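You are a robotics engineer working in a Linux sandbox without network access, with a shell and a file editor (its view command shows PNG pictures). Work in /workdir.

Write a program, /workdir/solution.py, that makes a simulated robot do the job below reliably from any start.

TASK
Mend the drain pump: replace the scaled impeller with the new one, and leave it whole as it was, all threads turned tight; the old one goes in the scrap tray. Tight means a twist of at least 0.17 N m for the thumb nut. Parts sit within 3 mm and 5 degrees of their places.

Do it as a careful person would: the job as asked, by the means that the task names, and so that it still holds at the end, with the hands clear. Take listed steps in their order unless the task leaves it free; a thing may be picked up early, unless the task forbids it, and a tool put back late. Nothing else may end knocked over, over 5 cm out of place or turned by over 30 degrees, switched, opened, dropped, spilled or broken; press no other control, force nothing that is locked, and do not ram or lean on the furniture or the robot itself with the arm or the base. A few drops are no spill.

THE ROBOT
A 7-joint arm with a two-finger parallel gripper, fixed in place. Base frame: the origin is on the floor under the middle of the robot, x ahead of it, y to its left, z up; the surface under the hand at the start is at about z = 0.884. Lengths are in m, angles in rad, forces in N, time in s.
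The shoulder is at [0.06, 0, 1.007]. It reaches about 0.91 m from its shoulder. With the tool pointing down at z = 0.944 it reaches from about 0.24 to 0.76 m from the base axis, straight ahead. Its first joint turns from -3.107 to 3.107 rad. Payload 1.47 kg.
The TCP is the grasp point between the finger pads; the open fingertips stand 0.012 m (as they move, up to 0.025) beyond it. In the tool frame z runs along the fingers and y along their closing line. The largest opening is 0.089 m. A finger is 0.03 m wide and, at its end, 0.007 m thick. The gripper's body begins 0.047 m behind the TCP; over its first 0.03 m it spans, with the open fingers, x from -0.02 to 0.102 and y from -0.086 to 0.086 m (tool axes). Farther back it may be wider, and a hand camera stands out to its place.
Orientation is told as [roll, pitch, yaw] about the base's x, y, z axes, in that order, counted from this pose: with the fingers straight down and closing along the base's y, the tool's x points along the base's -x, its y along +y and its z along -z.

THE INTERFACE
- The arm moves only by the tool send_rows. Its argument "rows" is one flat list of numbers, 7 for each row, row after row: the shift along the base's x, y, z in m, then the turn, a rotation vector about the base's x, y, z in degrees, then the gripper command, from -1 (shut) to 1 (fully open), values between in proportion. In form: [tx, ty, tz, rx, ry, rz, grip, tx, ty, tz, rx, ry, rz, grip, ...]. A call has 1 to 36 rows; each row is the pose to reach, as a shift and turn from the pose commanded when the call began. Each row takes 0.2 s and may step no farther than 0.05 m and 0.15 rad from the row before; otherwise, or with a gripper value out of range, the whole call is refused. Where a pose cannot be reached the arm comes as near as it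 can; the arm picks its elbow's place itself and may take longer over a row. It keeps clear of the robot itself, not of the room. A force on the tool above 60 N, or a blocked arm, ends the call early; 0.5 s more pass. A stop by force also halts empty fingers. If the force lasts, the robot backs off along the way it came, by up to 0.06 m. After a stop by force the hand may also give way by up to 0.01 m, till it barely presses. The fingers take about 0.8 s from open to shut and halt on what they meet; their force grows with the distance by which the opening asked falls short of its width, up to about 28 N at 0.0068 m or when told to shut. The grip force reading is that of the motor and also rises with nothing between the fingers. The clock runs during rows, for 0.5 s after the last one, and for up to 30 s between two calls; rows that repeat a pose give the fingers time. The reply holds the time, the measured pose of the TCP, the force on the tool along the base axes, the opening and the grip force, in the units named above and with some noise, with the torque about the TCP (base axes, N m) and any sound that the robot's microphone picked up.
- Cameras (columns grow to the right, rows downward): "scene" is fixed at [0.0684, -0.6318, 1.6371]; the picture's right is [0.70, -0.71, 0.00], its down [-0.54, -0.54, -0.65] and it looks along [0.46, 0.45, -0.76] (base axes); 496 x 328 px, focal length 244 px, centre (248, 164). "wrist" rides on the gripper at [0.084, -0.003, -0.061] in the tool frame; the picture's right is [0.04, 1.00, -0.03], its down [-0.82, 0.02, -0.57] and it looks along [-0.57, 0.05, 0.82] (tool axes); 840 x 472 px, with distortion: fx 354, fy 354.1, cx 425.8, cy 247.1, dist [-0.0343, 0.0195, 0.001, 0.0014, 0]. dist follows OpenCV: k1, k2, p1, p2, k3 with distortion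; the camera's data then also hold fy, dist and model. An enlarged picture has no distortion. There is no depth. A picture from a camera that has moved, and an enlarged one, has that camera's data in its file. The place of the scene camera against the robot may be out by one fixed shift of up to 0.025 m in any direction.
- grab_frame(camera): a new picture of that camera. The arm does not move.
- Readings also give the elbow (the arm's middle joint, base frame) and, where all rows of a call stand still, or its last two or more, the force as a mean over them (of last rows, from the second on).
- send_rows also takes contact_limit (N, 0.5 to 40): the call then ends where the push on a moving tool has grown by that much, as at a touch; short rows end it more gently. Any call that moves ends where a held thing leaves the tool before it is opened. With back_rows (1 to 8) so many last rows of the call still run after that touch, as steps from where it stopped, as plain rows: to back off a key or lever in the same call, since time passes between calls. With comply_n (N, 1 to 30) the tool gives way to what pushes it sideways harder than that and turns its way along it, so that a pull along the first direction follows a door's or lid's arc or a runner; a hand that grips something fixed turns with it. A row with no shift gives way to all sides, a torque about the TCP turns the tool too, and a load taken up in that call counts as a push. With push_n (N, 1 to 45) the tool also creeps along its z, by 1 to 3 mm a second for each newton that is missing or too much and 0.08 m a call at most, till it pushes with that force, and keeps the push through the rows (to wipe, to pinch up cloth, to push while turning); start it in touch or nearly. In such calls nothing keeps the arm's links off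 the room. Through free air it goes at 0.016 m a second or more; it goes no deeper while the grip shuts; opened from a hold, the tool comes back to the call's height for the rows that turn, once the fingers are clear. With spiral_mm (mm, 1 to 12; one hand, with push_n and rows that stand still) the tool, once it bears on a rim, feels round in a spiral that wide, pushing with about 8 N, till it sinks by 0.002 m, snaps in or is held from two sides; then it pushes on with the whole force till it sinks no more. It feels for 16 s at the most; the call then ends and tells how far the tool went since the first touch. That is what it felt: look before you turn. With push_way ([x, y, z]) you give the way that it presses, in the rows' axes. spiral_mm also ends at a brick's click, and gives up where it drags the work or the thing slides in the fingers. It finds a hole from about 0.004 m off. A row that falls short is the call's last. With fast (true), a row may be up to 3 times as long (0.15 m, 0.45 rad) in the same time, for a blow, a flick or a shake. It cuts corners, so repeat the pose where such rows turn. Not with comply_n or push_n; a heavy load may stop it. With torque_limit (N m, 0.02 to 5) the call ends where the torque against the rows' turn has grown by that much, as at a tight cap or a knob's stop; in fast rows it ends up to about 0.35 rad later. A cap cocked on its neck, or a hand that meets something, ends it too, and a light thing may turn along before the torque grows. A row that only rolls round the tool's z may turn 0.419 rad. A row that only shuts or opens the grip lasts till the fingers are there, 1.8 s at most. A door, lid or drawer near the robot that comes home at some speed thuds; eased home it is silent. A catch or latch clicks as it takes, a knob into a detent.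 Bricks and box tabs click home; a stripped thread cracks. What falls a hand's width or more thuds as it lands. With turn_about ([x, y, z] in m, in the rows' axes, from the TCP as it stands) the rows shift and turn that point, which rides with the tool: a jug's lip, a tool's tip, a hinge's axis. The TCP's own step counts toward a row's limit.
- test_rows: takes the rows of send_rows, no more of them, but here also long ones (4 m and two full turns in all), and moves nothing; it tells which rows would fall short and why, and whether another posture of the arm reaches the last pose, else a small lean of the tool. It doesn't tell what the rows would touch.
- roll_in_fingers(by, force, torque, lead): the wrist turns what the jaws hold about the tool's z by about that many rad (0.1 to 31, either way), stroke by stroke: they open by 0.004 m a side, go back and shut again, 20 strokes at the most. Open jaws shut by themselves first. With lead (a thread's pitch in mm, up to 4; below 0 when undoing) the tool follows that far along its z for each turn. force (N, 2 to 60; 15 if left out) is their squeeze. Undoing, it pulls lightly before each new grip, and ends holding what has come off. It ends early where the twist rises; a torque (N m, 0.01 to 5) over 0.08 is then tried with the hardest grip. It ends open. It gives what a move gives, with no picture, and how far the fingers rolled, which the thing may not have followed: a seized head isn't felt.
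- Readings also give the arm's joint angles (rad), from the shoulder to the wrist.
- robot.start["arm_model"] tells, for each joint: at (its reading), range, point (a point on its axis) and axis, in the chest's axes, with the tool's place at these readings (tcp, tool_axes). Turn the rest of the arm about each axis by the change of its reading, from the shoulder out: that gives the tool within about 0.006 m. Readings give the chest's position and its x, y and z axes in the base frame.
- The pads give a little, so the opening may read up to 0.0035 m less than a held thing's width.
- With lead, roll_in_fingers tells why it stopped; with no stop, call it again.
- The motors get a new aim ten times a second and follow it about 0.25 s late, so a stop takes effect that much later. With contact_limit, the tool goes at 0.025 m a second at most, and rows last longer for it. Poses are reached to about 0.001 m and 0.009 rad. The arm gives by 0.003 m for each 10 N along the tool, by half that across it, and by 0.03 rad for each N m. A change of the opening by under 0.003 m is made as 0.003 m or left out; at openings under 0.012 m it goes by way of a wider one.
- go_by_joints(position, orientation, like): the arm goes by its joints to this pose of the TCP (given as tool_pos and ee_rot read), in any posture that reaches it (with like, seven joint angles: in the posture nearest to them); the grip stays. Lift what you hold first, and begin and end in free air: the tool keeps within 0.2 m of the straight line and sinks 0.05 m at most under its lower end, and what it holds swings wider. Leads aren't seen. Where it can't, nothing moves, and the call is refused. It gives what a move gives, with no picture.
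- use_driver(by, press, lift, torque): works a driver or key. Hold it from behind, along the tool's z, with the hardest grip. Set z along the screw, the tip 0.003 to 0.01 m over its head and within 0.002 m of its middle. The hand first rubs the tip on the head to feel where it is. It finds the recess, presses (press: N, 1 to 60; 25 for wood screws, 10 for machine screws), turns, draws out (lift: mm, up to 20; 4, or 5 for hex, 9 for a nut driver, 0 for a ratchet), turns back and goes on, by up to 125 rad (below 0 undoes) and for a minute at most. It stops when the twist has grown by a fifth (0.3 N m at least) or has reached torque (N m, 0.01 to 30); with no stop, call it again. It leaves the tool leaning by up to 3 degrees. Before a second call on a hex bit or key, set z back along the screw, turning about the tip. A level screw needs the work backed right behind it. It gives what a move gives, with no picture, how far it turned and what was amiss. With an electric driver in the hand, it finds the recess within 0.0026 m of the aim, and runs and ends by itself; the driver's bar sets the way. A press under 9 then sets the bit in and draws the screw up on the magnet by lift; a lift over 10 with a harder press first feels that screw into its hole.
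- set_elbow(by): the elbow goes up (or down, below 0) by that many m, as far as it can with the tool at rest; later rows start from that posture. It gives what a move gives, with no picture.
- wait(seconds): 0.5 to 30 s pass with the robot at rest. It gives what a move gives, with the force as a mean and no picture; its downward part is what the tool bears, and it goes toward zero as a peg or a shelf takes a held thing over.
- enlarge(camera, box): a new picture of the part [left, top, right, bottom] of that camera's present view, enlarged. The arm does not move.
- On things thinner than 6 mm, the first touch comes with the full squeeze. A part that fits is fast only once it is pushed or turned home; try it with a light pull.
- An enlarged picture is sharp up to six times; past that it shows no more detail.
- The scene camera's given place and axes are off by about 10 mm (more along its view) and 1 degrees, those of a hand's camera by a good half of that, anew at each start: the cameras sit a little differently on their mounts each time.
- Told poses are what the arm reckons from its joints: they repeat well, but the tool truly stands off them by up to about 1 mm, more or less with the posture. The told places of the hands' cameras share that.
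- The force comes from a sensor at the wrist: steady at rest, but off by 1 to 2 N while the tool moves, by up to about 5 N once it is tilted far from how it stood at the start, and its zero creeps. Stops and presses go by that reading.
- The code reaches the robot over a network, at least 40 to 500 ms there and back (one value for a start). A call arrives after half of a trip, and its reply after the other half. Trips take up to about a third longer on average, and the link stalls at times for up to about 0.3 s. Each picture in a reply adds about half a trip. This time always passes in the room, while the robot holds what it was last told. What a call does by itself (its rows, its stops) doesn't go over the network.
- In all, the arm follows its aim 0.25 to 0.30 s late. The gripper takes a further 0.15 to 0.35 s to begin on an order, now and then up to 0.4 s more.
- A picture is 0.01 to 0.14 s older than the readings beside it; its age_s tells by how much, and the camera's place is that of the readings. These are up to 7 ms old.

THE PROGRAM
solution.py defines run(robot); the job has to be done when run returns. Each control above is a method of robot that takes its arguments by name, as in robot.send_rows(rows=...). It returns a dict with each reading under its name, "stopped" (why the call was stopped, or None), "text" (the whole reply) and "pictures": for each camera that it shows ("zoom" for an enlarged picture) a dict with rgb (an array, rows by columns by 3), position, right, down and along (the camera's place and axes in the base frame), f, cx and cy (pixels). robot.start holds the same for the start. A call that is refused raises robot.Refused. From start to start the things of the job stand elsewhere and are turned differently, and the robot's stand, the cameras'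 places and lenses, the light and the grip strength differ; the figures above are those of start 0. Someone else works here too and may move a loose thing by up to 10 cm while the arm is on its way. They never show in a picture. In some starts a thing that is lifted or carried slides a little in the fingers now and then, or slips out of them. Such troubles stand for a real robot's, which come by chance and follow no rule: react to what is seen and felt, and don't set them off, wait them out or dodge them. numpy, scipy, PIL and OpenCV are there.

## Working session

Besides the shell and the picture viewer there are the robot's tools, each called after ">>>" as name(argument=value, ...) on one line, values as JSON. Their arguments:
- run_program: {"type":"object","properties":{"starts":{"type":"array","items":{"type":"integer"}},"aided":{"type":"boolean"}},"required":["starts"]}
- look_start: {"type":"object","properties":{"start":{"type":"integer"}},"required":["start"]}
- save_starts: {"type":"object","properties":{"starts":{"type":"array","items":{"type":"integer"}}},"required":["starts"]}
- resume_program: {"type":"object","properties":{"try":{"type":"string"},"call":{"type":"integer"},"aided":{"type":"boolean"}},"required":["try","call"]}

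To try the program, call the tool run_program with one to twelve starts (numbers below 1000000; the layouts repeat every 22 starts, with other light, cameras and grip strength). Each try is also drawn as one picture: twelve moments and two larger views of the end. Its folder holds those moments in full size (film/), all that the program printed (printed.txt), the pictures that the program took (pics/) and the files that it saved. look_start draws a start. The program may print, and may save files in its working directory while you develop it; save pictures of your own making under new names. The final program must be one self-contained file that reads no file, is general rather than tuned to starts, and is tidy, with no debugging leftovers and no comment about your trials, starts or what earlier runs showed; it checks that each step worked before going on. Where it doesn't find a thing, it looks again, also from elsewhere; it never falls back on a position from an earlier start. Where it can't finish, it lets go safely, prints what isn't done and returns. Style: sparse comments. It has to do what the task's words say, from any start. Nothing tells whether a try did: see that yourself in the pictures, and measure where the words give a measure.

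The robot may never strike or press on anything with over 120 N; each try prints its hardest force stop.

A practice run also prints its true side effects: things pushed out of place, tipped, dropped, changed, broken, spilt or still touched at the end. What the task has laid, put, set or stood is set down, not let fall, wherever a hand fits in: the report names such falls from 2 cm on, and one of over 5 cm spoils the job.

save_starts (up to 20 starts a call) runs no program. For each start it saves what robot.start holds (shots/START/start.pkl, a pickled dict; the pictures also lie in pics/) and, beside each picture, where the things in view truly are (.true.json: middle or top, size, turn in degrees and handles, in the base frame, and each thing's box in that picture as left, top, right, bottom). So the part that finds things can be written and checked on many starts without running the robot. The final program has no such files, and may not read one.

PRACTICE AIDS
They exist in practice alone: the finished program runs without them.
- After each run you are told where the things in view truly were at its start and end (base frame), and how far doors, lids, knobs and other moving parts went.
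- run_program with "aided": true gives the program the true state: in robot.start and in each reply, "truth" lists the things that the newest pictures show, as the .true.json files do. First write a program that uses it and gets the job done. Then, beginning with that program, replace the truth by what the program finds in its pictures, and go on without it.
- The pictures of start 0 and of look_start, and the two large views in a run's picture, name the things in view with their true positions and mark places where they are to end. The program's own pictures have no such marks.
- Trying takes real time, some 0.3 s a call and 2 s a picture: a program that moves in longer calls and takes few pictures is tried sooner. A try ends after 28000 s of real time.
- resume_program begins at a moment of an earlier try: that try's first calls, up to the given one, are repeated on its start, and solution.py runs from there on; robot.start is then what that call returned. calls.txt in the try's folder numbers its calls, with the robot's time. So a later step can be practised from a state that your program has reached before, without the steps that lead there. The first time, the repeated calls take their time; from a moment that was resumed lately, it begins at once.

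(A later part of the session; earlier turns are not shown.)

```bash
cd /workdir && ls && cat build.sh && wc -l src/* && cat src/a_cam.py src/b1_find.py
```

```text
__pycache__
base.py
build.sh
cal7.pkl
core.py
ev.sh
lg.sh
lib.py
log.txt
mont.py
pics
runs
shots
solution.py
src
start0
t_cal.py
t_dim.py
t_free.py
t_h.py
t_lay.py
t_leads.py
t_nut.py
t_room.py
t_v.py
t_w.py
tab.py
view
vt.py
#!/bin/bash
cat src/a_cam.py src/b1_find.py src/b2_fit.py src/b3_parts.py src/c_arm.py src/d_bench.py src/e_handle.py src/f_job.py > core.py
cat core.py "$@" > solution.py; python -m py_compile solution.py && wc -l core.py
   139 src/a_cam.py
   146 src/b1_find.py
   135 src/b2_fit.py
    72 src/b3_parts.py
   209 src/c_arm.py
   255 src/d_bench.py
    66 src/dbg.py
   209 src/e_handle.py
   348 src/f_job.py
   104 src/old_b2.py
   153 src/old_c_arm.py
   155 src/x_cycle.py
    20 src/x_nut.py
    19 src/x_pry.py
    64 src/x_tight.py
  2094 total
"""Replaces the impeller of the drain pump."""
import itertools
from collections import namedtuple
from dataclasses import dataclass

import cv2
import numpy as np
from scipy import ndimage
from scipy.optimize import least_squares, minimize
from scipy.spatial.transform import Rotation

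UP = np.array([0.0, 0.0, 1.0])
TOOL_DOWN = np.diag([-1.0, 1.0, -1.0])
SHOULDER = np.array([0.06, 0.0, 1.007])


class Trouble(Exception):
    """A step that did not work."""


def wrap(angle, period=2 * np.pi):
    return (angle + period / 2) % period - period / 2


def turned(vector):
    return Rotation.from_rotvec(vector).as_matrix()


def unit(vector):
    return vector / np.linalg.norm(vector, axis=-1, keepdims=True)


def heading(angle):
    return np.array([np.cos(angle), np.sin(angle), 0.0])


def bearing(vector):
    return float(np.arctan2(vector[1], vector[0]))


def at_height(point, z):
    return np.array([point[0], point[1], z], float)


def apart(a, b):
    return float(np.hypot(a[0] - b[0], a[1] - b[1]))


def tool_axes(yaw, lean=(0.0, 0.0)):
    """The lean is a turn about a level axis, made after the yaw."""
    return turned([*lean, 0.0]) @ turned(UP * yaw) @ TOOL_DOWN


def tilt_of(axis):
    return float(np.arccos(np.clip(axis[2], -1, 1)))


def lean_of(axis):
    """The turn about a level axis that takes the vertical to this axis."""
    return tilt_of(axis) * heading(bearing(axis) + np.pi / 2)[:2]


class View:
    """A picture with its camera, corrected by a shift and a turn in the camera's axes."""

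    def __init__(self, picture, correction=np.zeros(6)):
        self.picture = picture
        self.rgb = np.asarray(picture["rgb"])
        axes = np.array([picture["right"], picture["down"], picture["along"]], float).T
        axes = Rotation.from_matrix(axes).as_matrix()
        self.eye = np.array(picture["position"], float) + axes @ correction[:3]
        self.axes = axes @ turned(correction[3:])
        self.focal = np.array([picture["f"], picture.get("fy", picture["f"])], float)
        self.centre = np.array([picture["cx"], picture["cy"]], float) - 0.5
        self.dist = np.array(picture.get("dist", np.zeros(5)), float)

    def pixels(self, points):
        local = (np.asarray(points) - self.eye) @ self.axes
        depth = np.maximum(local[..., 2], 1e-6)
        x, y = np.clip(local[..., 0] / depth, -9, 9), np.clip(local[..., 1] / depth, -9, 9)
        if self.dist.any():
            k1, k2, p1, p2, k3 = self.dist
            r2 = np.minimum(x * x + y * y, 3.5)
            gain = 1 + r2 * (k1 + r2 * (k2 + r2 * k3))
            x, y = (x * gain + 2 * p1 * x * y + p2 * (r2 + 2 * x * x),
                    y * gain + 2 * p2 * x * y + p1 * (r2 + 2 * y * y))
        return np.stack([x, y], -1) * self.focal + self.centre

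    def shows(self, pixels, margin=2):
        size = np.array(self.rgb.shape[1::-1])
        return np.all((pixels >= margin) & (pixels <= size - 1 - margin), -1)

    def slide(self, point, z):
        """The point at height z on the line of sight through the given one."""
        ray = point - self.eye
        return self.eye + ray * (z - self.eye[2]) / ray[2]


class Plan:
    """What a view shows of a level square, redrawn as seen from straight above."""

    def __init__(self, view, middle, half, cell):
        self.view, self.cell = view, cell
        n = int(round(half / cell))
        self.corner = np.array(middle, float) - [n * cell, n * cell, 0]
        x, y = np.meshgrid(*[np.arange(2 * n + 1) * cell] * 2)
        self.points = self.corner + np.stack([x, y, 0 * x], -1)
        pixels = view.pixels(self.points).astype(np.float32)
        self.seen = view.shows(pixels)
        rgb = view.rgb.astype(np.float32)
        blur = 0.4 * cell * view.focal[0] / np.linalg.norm(view.eye - middle)
        if blur > 0.5:
            rgb = cv2.GaussianBlur(rgb, (0, 0), blur)
        self.rgb = cv2.remap(rgb, pixels[..., 0], pixels[..., 1], cv2.INTER_LINEAR,
                             borderMode=cv2.BORDER_REPLICATE)

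    def point(self, column, row):
        return self.corner + np.array([column, row, 0]) * self.cell

    def distance(self, point):
        return np.linalg.norm((self.points - point)[..., :2], axis=-1)

    def ring_mean(self, image, inner, outer):
        n = int(outer / self.cell) + 1
        radius = np.hypot(*np.mgrid[-n:n + 1, -n:n + 1])
        kernel = np.clip(outer / self.cell + 0.5 - radius, 0, 1)
        if inner > 0:
            kernel *= np.clip(radius - inner / self.cell + 0.5, 0, 1)
        return cv2.filter2D(image.astype(np.float32), -1, (kernel / kernel.sum()).astype(np.float32))

    def peaks(self, score, spacing, least, most=12):
        size = 2 * int(spacing / self.cell) + 1
        rows, columns = np.nonzero((score >= ndimage.maximum_filter(score, size)) & (score > least) & self.seen)
        order = np.argsort(-score[rows, columns])[:most]
        return [(float(score[rows[i], columns[i]]), self.point(columns[i], rows[i])) for i in order]


def ramp(value, low, high):
    return np.clip((value - low) / (high - low), 0, 1)


# The pump at its usual size: heights are over the board that it stands on.
STUD_CIRCLE = 0.0369
NUT_TOP = 0.1096
BORE_SINK = 0.0005  # the dark of a nut's bore begins this far under its face
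TRAY_HEIGHT = 0.025
BENCH = 0.889  # about where to look for the board


def balanced(view):
    """Gains that make the greys of a view neutral and its light parts about 200."""
    rgb = view.rgb[::3, ::3].reshape(-1, 3).astype(np.float32) + 1
    light = rgb.mean(1)
    grey = (np.ptp(rgb, axis=1) < 0.3 * rgb.max(1)) & (light > np.percentile(light, 50)) & (rgb.max(1) < 253)
    return 200 / np.median(rgb[grey], 0) if grey.sum() > 200 else np.ones(3, np.float32)


def brass(rgb):
    r, g, b = np.moveaxis(rgb + 4, -1, 0)
    return ramp(1 - b / r + 0.3 * ramp(r, 225, 255), 0.25, 0.42) * ramp(g / r, 0.4, 0.5) * ramp(g / r, 1.35, 1.2)


def golden(rgb):
    r, g, b = np.moveaxis(rgb + 4, -1, 0)
    return ramp(b / g, 0.55, 0.4) * ramp(g / r, 0.42, 0.52) * ramp(g / r, 1.3, 1.15)


def wood(rgb):
    r, g, b = np.moveaxis(rgb + 4, -1, 0)
    return (ramp(b / r, 0.88, 0.8) * ramp(b / r, 0.22, 0.32) * ramp(g / r, 0.5, 0.58) * ramp(g / r, 1.02, 0.95)
            * ramp(r, 25, 40) * ramp(r, 230, 200) * ramp(b / g, 1.12, 1.02))


def green(rgb):
    r, g, b = np.moveaxis(rgb + 6, -1, 0)
    return ramp(g / r, 1.2, 1.45) * ramp(g / b, 0.98, 1.1)


def red(rgb):
    r, g, b = np.moveaxis(rgb + 6, -1, 0)
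    return ramp(g / r, 0.6, 0.52) * ramp(b / r, 0.62, 0.5)


def speckled(rgb):
    shade = np.log(rgb.mean(-1) + 20)
    contrast = np.sqrt(cv2.GaussianBlur((shade - cv2.medianBlur(shade, 5)) ** 2, (0, 0), 1.5))
    r, g, b = np.moveaxis(rgb + 4, -1, 0)
    return ramp(contrast, 0.03, 0.1) * ramp(b / r, 0.98, 0.88) * ramp(b / g, 0.45, 0.6)


def dark_grey(rgb):
    rgb = (rgb + 4) / np.percentile(rgb, 85, axis=(0, 1))
    r, g, b = np.moveaxis(rgb, -1, 0)
    return ramp(b / r, 0.8, 0.9) * ramp(b / r, 1.7, 1.5) * ramp(g, 0.15, 0.25) * ramp(g, 0.85, 0.7)


def free_room(plan):
    """How far each place lies from the nearest edge of anything."""
    shade = cv2.GaussianBlur(np.log(plan.rgb + 15), (0, 0), 0.0025 / plan.cell)
    shade = 2 * shade - shade.mean(-1, keepdims=True)
    slope = np.sqrt(sum(np.gradient(shade, axis=axis) ** 2 for axis in (0, 1)).mean(-1)) / plan.cell
    edges = ndimage.binary_opening(slope > 22, np.ones((2, 2)))
    return ndimage.distance_transform_edt(plan.seen & ~edges) * plan.cell


def find_tray(view, board):
    """The corners of the red tray near this point of the board, at half its height, or None."""
    plan = Plan(view, board + UP * TRAY_HEIGHT / 2, 0.42, 0.003)
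    patches = ndimage.binary_opening(red(plan.rgb) * plan.seen > 0.5, np.ones((3, 3)))
    outlines = cv2.findContours(patches.astype(np.uint8), cv2.RETR_EXTERNAL, cv2.CHAIN_APPROX_SIMPLE)[0]
    for outline in sorted(outlines, key=cv2.contourArea, reverse=True):
        box = cv2.minAreaRect(outline)
        if 0.06 < min(box[1]) * plan.cell and max(box[1]) * plan.cell < 0.17:
            return np.array([plan.point(*corner) for corner in cv2.boxPoints(box)])
    return None


def pump_bearings(views):
    """Where the board seems to lie round the shoulder, the likeliest place first."""
    vote = 0
    for view in views:
        plan = Plan(view, at_height(SHOULDER, BENCH), 1.0, 0.01)
        rgb = plan.rgb * balanced(view)
        share = np.maximum(plan.ring_mean(plan.seen, 0, 0.2), 0.5)
        board = plan.ring_mean(wood(rgb) * plan.seen, 0, 0.12) + plan.ring_mean(wood(rgb) * plan.seen, 0, 0.27) * 3
        tray = np.minimum(plan.ring_mean(red(rgb) * plan.seen, 0.1, 0.32) * 100, 1)
        vote = vote + board * (1 + tray) / share
    radius = plan.distance(SHOULDER)
    plan.seen = (radius > 0.4) & (radius < 0.75)
    return [bearing(point - SHOULDER) for _, point in plan.peaks(vote * plan.seen, 0.2, 0.2, 3)]


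def nut_bores(view, middle, half, cell=0.0004):
    """Dark bores with a brass face all round them, as (score, point)."""
    plan = Plan(view, middle, half, cell)
    light = cv2.GaussianBlur(plan.rgb[..., :2].mean(-1), (0, 0), 0.0009 / cell)
    steps = [np.round(heading(k * np.pi / 6)[:2] * 0.0065 / cell).astype(int) for k in range(12)]
    face = np.min([np.roll(light, step, (0, 1)) for step in steps], 0)
    score = (1 - (light + 3) / (face + 3)) * plan.ring_mean(brass(plan.rgb) * plan.seen, 0.0042, 0.008)
    return plan.peaks(score * (plan.ring_mean(plan.seen, 0, 0.008) > 0.98), 0.008, 0.2)


def bore_middle(view, point):
    for _ in range(2):
        plan = Plan(view, point, 0.006, 0.0001)
        light = cv2.GaussianBlur(plan.rgb[..., :2].mean(-1), (0, 0), 1)
        radius = plan.distance(point)
        dark, face = np.percentile(light[radius < 0.002], 30), np.median(light[radius > 0.0045])
        labels, _ = ndimage.label(light <= dark + 0.4 * abs(face - dark))
        bore = labels == np.bincount(labels[radius < 0.002])[1:].argmax() + 1
        hull = cv2.moments(cv2.convexHull(np.argwhere(bore)[:, ::-1].astype(np.float32)))
        if hull["m00"] > 0:
            point = plan.point(hull["m10"] / hull["m00"], hull["m01"] / hull["m00"])
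    return point


def find_nuts(view, middle, half, cell=0.0004):
    """The bores of the pump's three nuts, in turn round their middle, or None."""
    best, found = 0.0, None
    for trio in itertools.combinations(nut_bores(view, middle, half, cell), 3):
        points = np.array([point for _, point in trio])
        sides = np.linalg.norm(points - np.roll(points, 1, 0), axis=1) / (STUD_CIRCLE * 3 ** 0.5)
        score = sum(score for score, _ in trio)
        if abs(sides.mean() - 1) < 0.25 and np.ptp(sides) < 0.1 and score > best:
            best, found = score, points
    if found is None:
        return None
    return np.array(sorted((bore_middle(view, p) for p in found), key=lambda p: bearing(p - found.mean(0))))


def adjust(sightings, correction, bores, touched=None):
    """Fits the camera's error on its mount, and the three bores, to (picture, pixels) pairs."""
    def misfit(x):
        seen = [(View(picture, x[:6]).pixels(x[6:].reshape(3, 3)) - pixels).ravel() for picture, pixels in sightings]
        felt = 0.0 if touched is None else (x[8 + 3 * touched[0]] + BORE_SINK - touched[1]) / 0.0001
        return np.concatenate([x[:3] / 0.007, x[3:6] / 0.012, [felt], *seen])

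    fit = least_squares(misfit, np.concatenate([correction, bores.ravel()]), x_scale=0.001)
    return fit.x[:6], fit.x[6:].reshape(3, 3), float(np.std(fit.fun[7:]))


def matched(found, bores):
    """The found bores in the order of the known ones."""
    return min((np.roll(found, k, 0) for k in range(3)),
               key=lambda trial: np.abs(trial - trial.mean(0) - bores + bores.mean(0)).sum())
```

```bash
cd /workdir && cat src/b2_fit.py src/b3_parts.py
```

```text
def grid(middle, half, step):
    ticks = np.arange(-int(half / step), int(half / step) + 1) * step
    return middle + np.array([(x, y, 0.0) for x in ticks for y in ticks])


def circle(middle, radius, axis, spacing):
    u = unit(np.cross(axis, [0.3, 0.9, 0.1]))
    angle = np.linspace(0, 2 * np.pi, max(9, int(2 * np.pi * radius / spacing)))[:, None]
    return middle + radius * (np.cos(angle) * u + np.sin(angle) * np.cross(axis, u))


def line(a, b, spacing):
    return np.linspace(a, b, 2 + int(np.linalg.norm(b - a) / spacing))


class Shape:
    """Solid rods (end, end, radius), level rings (middle, radius, facing) and lines (end, end) about a foot."""

    def __init__(self, scale, rods, rings=(), lines=()):
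        self.rods = [(np.array(a) * scale, np.array(b) * scale, radius * scale) for a, b, radius in rods]
        self.rings = [(np.array(middle) * scale, radius * scale, facing) for middle, radius, facing in rings]
        self.lines = [np.array(ends) * scale for ends in lines]
        self.points = np.concatenate(self.creases(0.004) + [circle(*ring[:2], UP, 0.004) for ring in self.rings])
        self.radius = np.linalg.norm(self.points[:, :2], axis=1).max()
        self.middle = UP * self.points[:, 2].max() / 2

    def joined(self, other, foot):
        return Shape(1, self.rods + [(a + foot, b + foot, radius) for a, b, radius in other.rods],
                     self.rings + [(middle + foot, *rest) for middle, *rest in other.rings],
                     self.lines + [ends + foot for ends in other.lines])

    def creases(self, spacing):
        return ([line(a, b, spacing) for a, b in self.lines]
                + [circle(end, radius, unit(b - a), spacing) for a, b, radius in self.rods for end in (a, b)])

    def contains(self, points):
        inside = np.zeros(points.shape[:-1], bool)
        for a, b, radius in self.rods:
            length = np.linalg.norm(b - a)
            along = (points - a) @ (b - a) / length
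            across = np.sum((points - a) ** 2, -1) - along ** 2
            inside |= (along > 0) & (along < length - 0.0002) & (across < (radius - 0.0001) ** 2)
        return inside

    def outline(self, eye, spacing):
        """The short edges that are seen from the eye, as pairs of ends."""
        curves = self.creases(spacing)
        curves += [circle(middle, radius, UP, spacing) for middle, radius, facing in self.rings
                   if facing * (eye - middle)[2] > 0]
        for a, b, radius in self.rods:
            side = radius * unit(np.cross(b - a, eye - a))
            curves += [line(a + side, b + side, spacing), line(a - side, b - side, spacing)]
        edges = np.concatenate([np.stack([curve[:-1], curve[1:]], 1) for curve in curves])
        ray = unit(eye - edges[:, 0])[:, None] * np.geomspace(0.0007, 0.07, 20)[:, None]
        return edges[~self.contains(edges[:, :1] + ray).any(1)]


Fit = namedtuple("Fit", "score foot axes")


def best(fits):
    return max(fits, key=lambda fit: fit.score)


class Sight:
    """The thinned edges of a view, with their directions doubled so that dark and light sides count alike."""

    def __init__(self, view, middle, covers=()):
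        self.view, self.blurred = view, {}
        self.pixel = max((middle - view.eye) @ view.axes[:, 2], 0.05) / view.focal[0]
        sigma = max(0.8, 0.00018 / self.pixel)
        shade = cv2.GaussianBlur(np.log(view.rgb.astype(np.float32) + 20), (0, 0), sigma)
        dy, dx = np.gradient(shade, axis=(0, 1))
        way = np.stack([(dx * dx - dy * dy).mean(-1), 2 * (dx * dy).mean(-1)], -1) * 2 * np.pi * sigma ** 2
        power = np.linalg.norm(way, axis=-1).astype(np.float32)
        angle = np.arctan2(way[..., 1], way[..., 0]).astype(np.float32) / 2
        rows, columns = np.indices(power.shape, np.float32)
        ridge = np.all([power >= cv2.remap(power, columns + k * np.cos(angle), rows + k * np.sin(angle),
                                           cv2.INTER_LINEAR) for k in (-1, 1)], 0)
        self.way = (way * (ridge * power / (power ** 2 + 0.09 ** 4))[..., None]).astype(np.float32)
        self.hidden = np.zeros(power.shape, np.uint8)
        for points in covers:
            self.cover(points)

    def cover(self, points):
        cv2.fillConvexPoly(self.hidden, cv2.convexHull(self.view.pixels(points).astype(np.int32)), 1)

    def field(self, width):
        if width not in self.blurred:
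            sigma = max(0.8, width / self.pixel)
            way = cv2.GaussianBlur(self.way, (0, 0), sigma) * np.float32(sigma * 2.5)
            self.blurred[width] = way / (1 + np.sum(way ** 2, -1, keepdims=True) ** 2 / 3) ** 0.25
        return self.blurred[width]

    def visible(self, shape, foot, axes, spacing):
        """The shape's edges in sight, and a weight that falls where little of it is left to see."""
        edges = shape.outline(axes.T @ (self.view.eye - foot), spacing)
        pixels = self.view.pixels(foot + edges.mean(1) @ axes.T)
        shown = self.view.shows(pixels)
        shown[shown] = self.hidden[tuple(pixels[shown].astype(int).T[::-1])] == 0
        return (edges[shown], min(1.0, shown.mean() / 0.3)) if shown.any() else (edges, 0.0)

    def match(self, edges, feet, width):
        """What share of the edges is found, for each of these places."""
        span = np.diff(self.view.pixels(feet.mean(0) + edges), axis=1)[:, 0]
        length = np.linalg.norm(span, axis=1) + 1e-9
        way = np.stack([span[:, 1] ** 2 - span[:, 0] ** 2, -2 * span[:, 0] * span[:, 1]], -1) / length[:, None]
        pixels = self.view.pixels(feet[:, None] + edges.mean(1)).astype(np.float32)
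        found = cv2.remap(self.field(width), pixels[..., 0], pixels[..., 1], cv2.INTER_LINEAR)
        return np.einsum("fek,ek->f", found, way) / length.sum()

    def search(self, shape, feet, axes, width=0.0007):
        edges, weight = self.visible(shape, feet.mean(0), axes, 3 * width)
        scores = weight * self.match(edges @ axes.T, feet, width)
        return Fit(float(scores.max()), feet[scores.argmax()], axes)


def refine(sights, shape, fit, shifts, turns=()):
    """Moves a shape along the shifts, and round the turns through its middle, till it suits all sights best."""
    shifts, turns = np.reshape(shifts, (-1, 3)), np.reshape(turns, (-1, 3))
    count = len(shifts) + len(turns)

    def moved(x):
        axes = turned(x[len(shifts):] @ turns / shape.radius) @ fit.axes
        foot = fit.foot + x[:len(shifts)] @ shifts + (fit.axes - axes) @ shape.middle
        return Fit(np.mean([weight * sight.match(edges @ axes.T, foot[None], width)[0]
                            for sight, (edges, weight) in zip(sights, outlines)]), foot, axes)

    for width in (0.0007, 0.0003):
        outlines = [sight.visible(shape, fit.foot, fit.axes, 0.0012) for sight in sights]
        options = dict(initial_simplex=np.eye(count + 1, count, -1) * width, xatol=2e-5, fatol=1e-3)
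        fit = moved(minimize(lambda x: -moved(x).score, np.zeros(count), method="Nelder-Mead", options=options).x)
    return fit


STUDS = [heading(k * 2 * np.pi / 3) for k in range(3)]
LEVEL = np.eye(3)[:2]


@dataclass(eq=False)
class Part:
    name: str
    shape: Shape
    colour: object
    seat: np.ndarray  # of its foot, from the motor's foot
    entry: float  # how far over its seat it first meets the pump
    grip: np.ndarray  # height of the fingertips on it, and its width there
    side_grip: np.ndarray  # height and width where it is taken when it has fallen over
    tilts: tuple  # in which it can come to rest, in degrees
    weight: float = 1.8  # at the most, in newtons
    push: float = 0.0  # that takes it home
    keyed: bool = False
    seated: bool = True
    lost: bool = False
    fit: Fit = None  # where it was last seen off the pump

    def middle(self, fit):
        return fit.foot + fit.axes @ self.shape.middle

    def points(self, fit):
        return fit.foot + self.shape.points @ fit.axes.T

    def stances(self):
        for tilt in self.tilts:
            for yaw in np.linspace(0, 2 * np.pi, 72 if self.keyed else 18 if tilt % 180 else 1, endpoint=False):
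                yield turned(UP * yaw) @ turned([0, np.radians(tilt), 0])


def post(radius, low, high, place=np.zeros(3)):
    return place + UP * low, place + UP * high, radius


def model(mm):
    """The motor, points on its base, and the parts. Sizes are in millimetres; x points away from the outlet."""
    studs = [1000 * STUD_CIRCLE * way for way in STUDS]
    ears = []
    for way in STUDS:
        corners = [way * out + np.cross(UP, way) * side + UP * 37.8
                   for out, side in ((27, 8.4), (45.2, 8.4), (45.2, -8.4), (27, -8.4))]
        ears += zip(corners, corners[1:])
    motor = Shape(mm, [post(46.3, 39, 45.2), post(2.3, 45.2, 75.5)] + [post(2.4, 45.2, 92.5, stud) for stud in studs],
                  [(UP * 45.3, 21.9, 1)])
    base = mm * np.concatenate([grid(np.array(middle), half, 6) for middle, half in (
        ((0, 12, 4), 54), ((0, -12, 4), 54), ((0, -42, 34), 24), ((-42, 0, 70), 12))])
    housing = Shape(mm, [post(26.1, 0.1, 32.6), post(28.5, 32.6, 37.8), post(17.7, 37.8, 51.6), post(13.2, 51.6, 58.6),
                         ((-20, 0, 16.6), (-62.1, 0, 16.6), 8.7)],
                    [(UP * 58.6, 9.3, 1)] + [(stud + UP * 37.8, 3.1, 1) for stud in studs], ears)
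    nut = Shape(mm, [post(12.1, 16.8, 26.5), post(7.55, 0, 16.8)], [(UP * 26.5, 2.7, 1), (UP * 0, 2.7, -1)])
    cap = Shape(mm, [post(6.4, 0.1, 12.5)], [(UP * 14.1, 5.25, 1), (UP * 0, 2.7, -1)])
    impeller = Shape(mm, [post(18.6, 0.2, 2.5), post(6.35, 2.5, 18.6)], [(UP * 18.3, 3.2, 1), (UP * 0, 3.2, -1)])

    def sized(**lengths):
        return {name: mm * np.array(length) for name, length in lengths.items()}

    on_shaft = dict(sized(seat=UP * 49.4, entry=27, grip=(13.4, 12.6), side_grip=(3, 37)), tilts=(0, 90, 150, 180))
    return motor, base, [
        *(Part("thumb nut", nut, golden, tilts=(0, 76, 180),
               **sized(seat=stud + UP * 83.3, entry=10.2, grip=(20.5, 23.5), side_grip=(20.5, 23.5)))
          for stud in studs),
        Part("housing with its clamp plate", housing, dark_grey, tilts=(0,), weight=4.8, push=8, keyed=True,
             **sized(seat=UP * 45.1, entry=20, grip=(52.5, 26.2), side_grip=(55, 26.2))),
        Part("shaft cap", cap, red, tilts=(0, 90, 180), push=18,
             **sized(seat=UP * 68.7, entry=7.5, grip=(2.5, 12.6), side_grip=(8, 12.6))),
        Part("scaled impeller", impeller, speckled, **on_shaft),
        Part("new impeller", impeller, green, push=4, seated=False, lost=True, **on_shaft)]
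```

```bash
cd /workdir && cat src/c_arm.py src/d_bench.py
```

```text
WIDEST = 0.089
FINGER = 0.0244  # from the TCP to the tips of nearly shut fingers
PAD = 0.015  # half the width of a finger
ROLL_LIMIT = 2.6
UPRIGHT = np.zeros(2)
GIVE = 0.0003  # of the arm along the tool, for each newton
# The hand as boxes: along the tool's x, outward from a pad's face, and back from the tips.
HAND = np.array([[[-PAD, -1, 0], [PAD, 0.007, 0.04]],
                 [[-PAD, -1, 0.012], [PAD, 0.022, 0.08]],
                 [[-0.02, -1, 0.045], [0.02, 0.042, 0.12]],
                 [[-0.02, -1, 0.071], [0.102, 0.042, 0.14]],
                 [[-0.042, -1, 0.1], [0.045, 0.042, 0.3]]])


def clearance(points, tips, axes, width):
    """How far the hand stays from the nearest of these points."""
    x, y, z = ((points - tips) @ axes).T
    local = np.stack([x, np.abs(y) - width / 2, -z], -1)
    return min(np.maximum(low - local, local - high).max(1).min() for low, high in HAND)


def pitched(yaw, angle):
    """The lean that takes the hand away from its camera's side."""
    return angle * heading(yaw + np.pi / 2)[:2]


def reach(z, lean=0.0):
    """How far from the shoulder's axis the tips get at this height, when they lean outward."""
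    hand, offset, span = 0.2712, 0.076, 0.639
    rise = z + hand * np.cos(lean) - offset * np.sin(lean) - SHOULDER[2]
    return np.sqrt(span ** 2 - rise ** 2) + hand * np.sin(lean) + offset * np.cos(lean)


def outward(point):
    return heading(bearing(point - SHOULDER))


def in_reach(point, lean=UPRIGHT):
    out = outward(point)
    return point - out * max(0.0, apart(point, SHOULDER) - reach(point[2], lean[0] * out[1] - lean[1] * out[0]))


def lean_to_reach(point):
    needed = next((a for a in np.arange(0, 0.7, 0.02) if reach(point[2], a) >= apart(point, SHOULDER)), 0.7)
    return needed * np.cross(outward(point), UP)[:2]


class Arm:
    """Moves the fingertips. A pose is their place, the yaw counted on through whole turns, and the lean."""

    def __init__(self, robot):
        self.robot, self.reading = robot, robot.start
        self.pose, self.width = self._felt(0.0), WIDEST
        self.free_readings, self.zero = 1, np.zeros(2)
        self.correction = np.zeros(6)
        self.lens = robot.start["pictures"]["wrist"]
        view = View(self.lens)
        self.camera_place = self.axes.T @ (view.eye - self.tip)
        self.camera_axes = self.axes.T @ view.axes

    @property
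    def axes(self):
        return Rotation.from_euler("xyz", self.reading["ee_rot"]).as_matrix() @ TOOL_DOWN

    @property
    def tip(self):
        return np.array(self.reading["tool_pos"], float) + FINGER * self.axes[:, 2]

    @property
    def aim(self):
        return self.pose[:3].copy()

    @property
    def yaw(self):
        return self.pose[3]

    @property
    def force(self):
        return np.array(self.reading.get("mean force", self.reading["wrist_force"]), float)

    @property
    def push(self):
        return self.force[2] - self.zero[0]

    @property
    def twist(self):
        return self.reading["ft_torque"][2] - self.zero[1]

    @property
    def opening(self):
        return self.reading["opening"]

    @property
    def roll(self):
        return self.reading["joint angles"][6]

    @property
    def fingers(self):
        """The corners of both fingers, which draw back as they open."""
        corners = np.array([(x, self.opening / 2 + y * (0.007 + 0.3 * back), -back - 1.57 * self.opening ** 2)
                            for x in (-PAD, PAD) for y in (0, 1) for back in (0, 0.06)])
        return [self.tip + corners * [1, side, 1] @ self.axes.T for side in (-1, 1)]

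    def tare(self):
        self.zero = np.array([self.force[2], self.reading["ft_torque"][2]])

    def yaw_for(self, roll, place):
        """The yaw at which the last joint stands at about this angle."""
        level = self.yaw + self.roll
        level += wrap(np.pi + bearing(self.aim - SHOULDER) - level)
        return level + wrap(bearing(place - SHOULDER) - bearing(self.aim - SHOULDER)) - roll

    def yaw_like(self, yaw, period, roll, place):
        """Of the yaws that equal this one but for whole periods, the one nearest to that angle of the last joint."""
        near = self.yaw_for(roll, place)
        return near + wrap(yaw - near, period)

    def go(self, *legs, **options):
        """Runs straight legs; tells whether they were run to their end."""
        steps = []
        here, width = self.pose, self.width
        for leg in legs:
            lean = leg.get("lean", UPRIGHT if np.linalg.norm(here[4:]) < 0.015 else here[4:])
            there = np.array([*leg.get("to", here[:3]), leg.get("yaw", here[3]), *lean])
            width = leg.get("width", width)
            change = there - here
            tilt = np.linalg.norm(change[4:])
            count = max(1, int(np.ceil(max(
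                (np.linalg.norm(change[:3]) + FINGER * tilt) / leg.get("step", 0.04),
                np.hypot(change[3], 2 * tilt) / leg.get("turn", 0.38 if options.get("fast") else 0.13)))))
            steps += [(here + change * k / count, width) for k in range(1, count + 1)]
            steps += [(there, width)] * leg.get("hold", 0)
            here = there
        return all(self._send(steps[first:first + 36], options) for first in range(0, len(steps), 36))

    def grip(self, width, hold=0):
        self._send([(self.pose, width)] * (1 + hold), {})
        return self.opening

    def lower(self, place, limit=2.0, step=0.002):
        """Sinks gently toward the place; tells whether it came to bear on something."""
        for _ in range(4):
            if self.go(dict(to=place, step=step, hold=1), contact_limit=limit):
                return self.push > limit
            self.go(dict(to=at_height(place, self.aim[2] - 0.0008), hold=2))
            if self.push > 0.8:
                return True
        raise Trouble("the hand does not get down to its place")

    def press(self, force):
        """Sinks or rises a little, till the hand bears down with about this force."""
        for _ in range(5):
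            missing = force - self.push
            if abs(missing) < 1.8:
                break
            self.go(dict(to=self.aim - UP * np.clip(missing * GIVE, -0.004, 0.002), hold=2))

    def _felt(self, near_yaw):
        lean = lean_of(-self.axes[:, 2])
        yaw = bearing(-turned([*lean, 0.0]).T @ self.axes[:, 0])
        return np.array([*self.tip, near_yaw + wrap(yaw - near_yaw), *lean])

    def _send(self, steps, options):
        before = tool_axes(self.yaw, self.pose[4:])
        rows = []
        for pose, width in steps:
            axes = tool_axes(pose[3], pose[4:])
            rows += [*(pose[:3] - self.aim - FINGER * (axes - before)[:, 2]),
                     *Rotation.from_matrix(axes @ before.T).as_rotvec(degrees=True),
                     np.clip(2 * width / WIDEST - 1, -1, 1)]
        unrolled = self.yaw + self.roll - bearing(self.aim)
        self.reading = self.robot.send_rows(rows=[round(float(x), 7) for x in rows], **options)
        whole = not self.reading["stopped"] and "out of reach" not in self.reading["text"]
        pose, self.width = steps[-1]
        felt = self._felt(unrolled - self.roll + bearing(self.tip))
        moved = np.linalg.norm(pose[:3] - self.aim) > 0.002 or abs(pose[3] - self.yaw) > 0.3
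        # After a stop the commanded pose is unknown: it is learnt again from readings in free air.
        if not whole:
            self.pose, self.free_readings = felt, 0
        elif moved and np.linalg.norm(self.force) < 1.5:
            self.free_readings += 1
            self.pose = pose + (felt - pose) / min(self.free_readings + 0.3, 4)
        else:
            self.pose = pose
        return whole

    def go_upright(self, place, yaw):
        """Goes by the joints into the posture with the elbow on top."""
        roll = wrap(np.pi + bearing(place) - yaw)
        self.reading = self.robot.go_by_joints(
            position=[float(x) for x in place + FINGER * UP], orientation=[0.0, 0.0, float(wrap(yaw))],
            like=[bearing(place), 0.0, 0.0, 1.4, 0.0, 1.7, float(roll)])
        self.pose = np.array([*place, yaw, 0.0, 0.0])

    def look(self):
        return View(self.robot.grab_frame(camera="wrist")["pictures"]["wrist"], self.correction)

    def look_at(self, point, radius):
        """An enlarged view of the ball of this radius round the point."""
        right, down, along = (self.axes @ self.camera_axes).T
        view = View(dict(self.lens, position=self.tip + self.axes @ self.camera_place,
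                         right=right, down=down, along=along), self.correction)
        size = np.array(view.rgb.shape[1::-1])
        half = np.clip(view.focal[0] * radius / ((point - view.eye) @ view.axes[:, 2]), 40, size[1] / 2)
        middle = np.clip(view.pixels(point), half, size - half)
        box = [int(x) for x in (*(middle - half), *(middle + half))]
        return View(self.robot.enlarge(camera="wrist", box=box)["pictures"]["zoom"], self.correction)


def overlook(azimuth):
    return at_height(SHOULDER + 0.41 * heading(azimuth), BENCH + 0.28)


def measure_nuts(arm, bores):
    """Learns how the hand's camera sits, from views round the nuts and a touch on one. Gives their tops."""
    sightings = []
    for roll, back, up in ((2.6, 0.06, 0.1), (1.3, 0.03, 0.03), (0, -0.02, 0.06), (-1.3, 0.03, 0.05),
                           (-2.6, -0.005, 0.03)):
        middle = bores.mean(0)
        yaw = arm.yaw_for(roll, middle)
        arm.go(dict(to=in_reach(middle - heading(yaw) * back + UP * up), yaw=yaw, hold=1), fast=True)
        view = arm.look_at(middle, 0.066)
        found = find_nuts(view, middle, 0.08)
        if found is not None:
            sightings.append((view.picture, view.pixels(matched(found, bores))))
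        if not sightings:
            return None
        if len(sightings) > 1:
            arm.correction, bores, scatter = adjust(sightings, arm.correction, bores)
    if len(sightings) < 4 or scatter > 2.5:
        return None
    nearest = int(np.argmin([apart(bore, SHOULDER) for bore in bores]))
    bore = bores[nearest]
    arm.go(dict(to=in_reach(bore + UP * 0.022), yaw=arm.yaw_for(-1.3, bore), width=0.008, hold=2), fast=True)
    arm.tare()
    if not arm.lower(bore - UP * 0.03, 3):
        return None
    arm.correction, bores, _ = adjust(sightings, arm.correction, bores, (nearest, arm.tip[2]))
    arm.go(dict(to=arm.aim + UP * 0.02), dict(to=in_reach(bores.mean(0) + UP * 0.03), width=0.06, hold=2))
    return bores + UP * BORE_SINK


def find_pump(arm):
    azimuths = pump_bearings([View(picture) for picture in arm.robot.start["pictures"].values()]) or [0.0]
    for azimuth, aside in itertools.product(azimuths, (0.0, -0.3, 0.3)):
        arm.correction = np.zeros(6)
        arm.go_upright(overlook(azimuth + aside), azimuth + aside + 0.4)
        bores = find_nuts(arm.look(), at_height(SHOULDER + 0.6 * heading(azimuth), BENCH + NUT_TOP), 0.22, 0.0008)
        tops = None if bores is None else measure_nuts(arm, bores)
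        if tops is not None:
            return tops
        arm.go(dict(to=in_reach(at_height(arm.aim, overlook(azimuth)[2])), width=WIDEST))
    raise Trouble("the pump is not to be seen")


class Bench:
    """Knows where the pump, its parts and the tray are, and takes the hand from one to another."""

    def __init__(self, arm):
        self.arm, self.held, self.hold = arm, None, None
        self.tray = self.plan = self.room = None
        tops = find_pump(arm)
        middle = tops.mean(0)
        size = np.mean([apart(top, middle) for top in tops]) / STUD_CIRCLE
        self.mm, self.board = size / 1000, tops[:, 2].min() - NUT_TOP * size
        self.motor, self.base, self.parts = model(self.mm)
        *self.nuts, self.housing, self.cap, self.old, self.new = self.parts
        sight, foot = self.sight(middle - UP * 0.03, 0.07), at_height(middle, self.board)
        self.pump = self.home = best(
            refine([sight], self.assembly(), Fit(0, foot, turned(UP * bearing(top - middle))), LEVEL, UP)
            for top in tops)

    def height(self, mm):
        return self.board + mm * self.mm

    def assembly(self):
        shape = self.motor
        for part in self.parts:
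            if part.seated:
                shape = shape.joined(part.shape, part.seat)
        return shape

    def seat(self, part):
        return self.pump.foot + self.pump.axes @ part.seat

    def pose(self, part):
        if part is self.held:
            return Fit(self.hold.score, self.arm.tip + self.arm.axes @ self.hold.foot, self.arm.axes @ self.hold.axes)
        return self.pump._replace(foot=self.seat(part)) if part.seated else part.fit

    def note_held(self, part, fit):
        axes = self.arm.axes
        self.held, part.seated = part, False
        self.hold = Fit(fit.score, axes.T @ (fit.foot - self.arm.tip), axes.T @ fit.axes)

    def note_released(self):
        self.held.fit, self.held.lost = self.pose(self.held), True
        self.held = None

    def obstacles(self, but):
        points = [self.pump.foot + np.concatenate([self.motor.points, self.base]) @ self.pump.axes.T]
        points += [part.points(self.pose(part)) for part in self.parts if part is not but and not part.lost]
        if self.tray is not None:
            rim = self.tray + UP * TRAY_HEIGHT / 2
            points += [line(a, b, 0.008) for a, b in zip(rim, np.roll(rim, 1, 0))]
        return np.concatenate(points)

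    def safe_height(self):
        hang = self.arm.tip[2] - self.held.points(self.pose(self.held))[:, 2].min() if self.held else 0.0
        return self.height(124 if self.housing.seated else 106) + max(hang, 0.0)

    def travel(self, place, yaw, lean=UPRIGHT, width=None):
        """Goes up, across and down."""
        arm, z = self.arm, max(self.safe_height(), place[2])
        pace = dict(step=0.022, turn=0.25) if self.held else {}
        legs = [dict(pace, to=in_reach(at_height(arm.aim, z), arm.pose[4:]))] if arm.aim[2] < z - 0.003 else []
        legs += [dict(pace, to=in_reach(at_height(place, z), lean), yaw=yaw, lean=lean, width=width or arm.width),
                 dict(to=in_reach(place, lean), step=0.022, hold=2)]
        if not arm.go(*legs, fast=True) and np.linalg.norm(arm.tip - legs[-1]["to"]) > 0.005:
            raise Trouble(f"the hand stopped on its way: {arm.reading['stopped']}")
        arm.tare()

    def sight(self, point, radius):
        return Sight(self.arm.look_at(point, radius), point, self.arm.fingers)

    def withdraw(self):
        place = overlook(bearing(self.pump.foot - SHOULDER))
        yaw = self.arm.yaw_for(2.75, place)
        self.travel(place, yaw, width=None if self.held else WIDEST)
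        if abs(self.arm.reading["joint angles"][2]) > 0.6:
            self.arm.go_upright(place, yaw)

    def survey(self):
        """Notes the tray and the free room, from over the front of the board."""
        self.withdraw()
        view = self.arm.look()
        self.plan = Plan(view, self.pump.foot, 0.36, 0.002)
        self.room = free_room(self.plan)
        self.place_tray(view)

    def views(self):
        """Wide views from the front, the sides and behind."""
        self.withdraw()
        yield self.arm.look()
        for roll, back in ((-1.5, 0.07), (1.5, 0.07), (0.0, 0.0), (-2.6, 0.15), (2.0, 0.2), (0.0, -0.1)):
            yaw = self.arm.yaw_for(roll, self.pump.foot)
            self.travel(at_height(self.pump.foot, self.height(190)) - back * heading(yaw), yaw)
            yield self.arm.look()

    def place_tray(self, view):
        corners = find_tray(view, self.pump.foot)
        if corners is not None:
            self.tray = corners
        return corners is not None

    def place_pump(self, sight, wide=False):
        """Notes where a sight shows the pump; tells whether it does."""
        shape, fit = self.assembly(), self.pump
        for half, swing, step in [(0.12, np.pi, 0.003)] * wide + [(0.008, 0.24, 0.001)]:
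            fit = best([sight.search(shape, grid(fit.foot, half, step), turned(UP * turn) @ fit.axes, 0.7 * step)
                        for turn in np.arange(-swing, swing + 0.001, 40 * step)])
        fit = refine([sight], shape, fit, LEVEL, UP)
        if fit.score > 0.24:
            self.pump = fit
        return fit.score > 0.24

    def check_pump(self):
        """Measures the pump from where the hand is. If it has to be sought, the step is begun anew."""
        middle = at_height(self.pump.foot, self.height(80))
        if not self.place_pump(self.sight(middle, 0.062)):
            found = any(self.place_pump(self.sight(middle, 0.17), wide=True) for _ in self.views())
            raise Trouble("the pump has shifted" if found else "the pump is not to be seen")

    def confirm(self, part, shifts=LEVEL):
        """Measures a loose part where it should be; tells whether it is there."""
        fit = part.fit
        sight = self.sight(part.middle(fit), min(part.shape.radius + 0.017, 0.068))
        swings = part.keyed or 0.3 < tilt_of(fit.axes[:, 2]) < 2.9
        start = best(sight.search(part.shape, grid(fit.foot, 0.01, 0.001), turned(UP * turn) @ fit.axes)
                     for turn in ((-0.1, -0.05, 0, 0.05, 0.1) if swings else (0,)))
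        found = refine([sight], part.shape, start, shifts, [UP] * swings)
        part.lost = found.score < min(0.28 if part.keyed else 0.42, 0.7 * fit.score)
        if not part.lost:
            part.fit = found
        return not part.lost

    def seek(self, part):
        """Looks for a part all round the pump, in whatever way it lies."""
        for view in self.views():
            glimpses = []
            for point in self.leads(part, view):
                glimpses.append(self.glimpse(part, point))
                if glimpses[-1][1][0].score > 0.6:
                    break
            for sight, fits in sorted(glimpses, key=lambda glimpse: -glimpse[1][0].score)[:2]:
                if fits[0].score > 0.3:
                    fit = self.cross_check(part, sight, fits)
                    if fit.score > (0.27 if part.keyed else 0.36) and self.may_rest(part, fit):
                        part.fit, part.lost = fit, False
                        return
        raise Trouble(f"the {part.name} is not to be seen")

    def twins(self, part):
        return [other.middle(self.pose(other)) for other in self.parts
                if other.shape is part.shape and other is not part and not other.lost]

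    def may_rest(self, part, fit):
        lowest = part.points(fit)[:, 2].min() - self.board
        return (-0.015 < lowest < (0.11 if apart(fit.foot, self.pump.foot) < 0.09 else 0.03)
                and all(np.linalg.norm(twin - part.middle(fit)) > 0.01 for twin in self.twins(part)))

    def leads(self, part, view):
        """Spots of the part's colour and size, the likeliest first."""
        near = part.middle(part.fit) if part.fit else self.pump.foot
        plan = Plan(view, at_height(near, self.board + part.shape.middle[2] - 0.004), 0.32, 0.0015)
        colour, radius = part.colour(plan.rgb) * plan.seen, min(part.shape.radius, 0.03)
        score = plan.ring_mean(colour, 0, radius) - plan.ring_mean(colour, 1.9 * radius, 2.6 * radius)
        score *= (1 - plan.distance(near) / 0.55) * (plan.distance(SHOULDER) < 0.84)
        for twin in self.twins(part):
            score *= plan.distance(view.slide(twin, plan.corner[2])) > 1.3 * radius
        return [point for _, point in plan.peaks(score, 0.02, 0.06, 5)] + [at_height(near, plan.corner[2])]

    def glimpse(self, part, point):
        """An enlarged sight toward the point, and the ways of lying that suit it best."""
        sight = self.sight(point, part.shape.radius + 0.035)
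        places = [sight.view.slide(point, point[2] + up) for up in (0.045, 0.09)]
        places = [point] + [place for place in places if apart(place, self.pump.foot) < 0.08]
        fits = [sight.search(part.shape, grid(place - axes @ part.shape.middle, 0.016, 0.001), axes)
                for place in places for axes in part.stances()]
        fits = [refine([sight], part.shape, fit, np.eye(3)) for fit in sorted(fits, key=lambda fit: -fit.score)[:6]]
        return sight, sorted(fits, key=lambda fit: -fit.score)

    def cross_check(self, part, first, fits):
        """Settles the height and the stance by a second sight from another side."""
        arm, middle = self.arm, part.middle(fits[0])
        ray, away = unit(middle - first.view.eye), unit(at_height(middle - self.pump.foot, 0))
        yaw = max((arm.yaw_for(roll, middle) for roll in np.arange(-2.4, 2.5, 0.4)),
                  key=lambda yaw: -max(unit(0.6 * heading(yaw) - UP) @ ray, 0.8) - 0.08 * heading(yaw) @ away)
        self.travel(at_height(middle, max(self.height(124), middle[2] + 0.06)) - 0.035 * heading(yaw), yaw)
        second = self.sight(middle, part.shape.radius + 0.03)
        results = []
        for fit in fits:
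            start = second.search(part.shape, fit.foot + np.outer(np.arange(-0.035, 0.035, 0.001), ray), fit.axes)
            turns = np.eye(3) if part.keyed else fit.axes.T[:2]
            results.append(refine([first, second], part.shape, start, np.eye(3), turns))
        fit = best(results)
        if tilt_of(fit.axes[:, 2]) < 0.08:
            upright = fit._replace(axes=turned(UP * bearing(fit.axes[:, 0])))
            fit = refine([first, second], part.shape, upright, np.eye(3))
        return fit

    def free_spots(self, part):
        """Places with room for a part, within easy reach and clear of the pump, the best first."""
        plan, radius = self.plan, part.shape.radius
        room = self.room if self.tray is None else np.minimum(self.room, plan.distance(self.tray.mean(0)) - 0.08)
        for other in self.parts:
            if other is not part and not other.seated and not other.lost:
                room = np.minimum(room, plan.distance(other.fit.foot) - other.shape.radius)
        away, out = plan.distance(self.pump.foot), plan.distance(SHOULDER)
        allowed = (away > 0.14 + radius) & (away < 0.28) & (out < min(0.6, apart(self.pump.foot, SHOULDER)))
        score = (np.minimum(room - radius, 0.045) + 0.05 * (0.28 - away)) * allowed * (out > 0.3)
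        return [point for _, point in plan.peaks(score, 0.03, 0.02, 6)]
```

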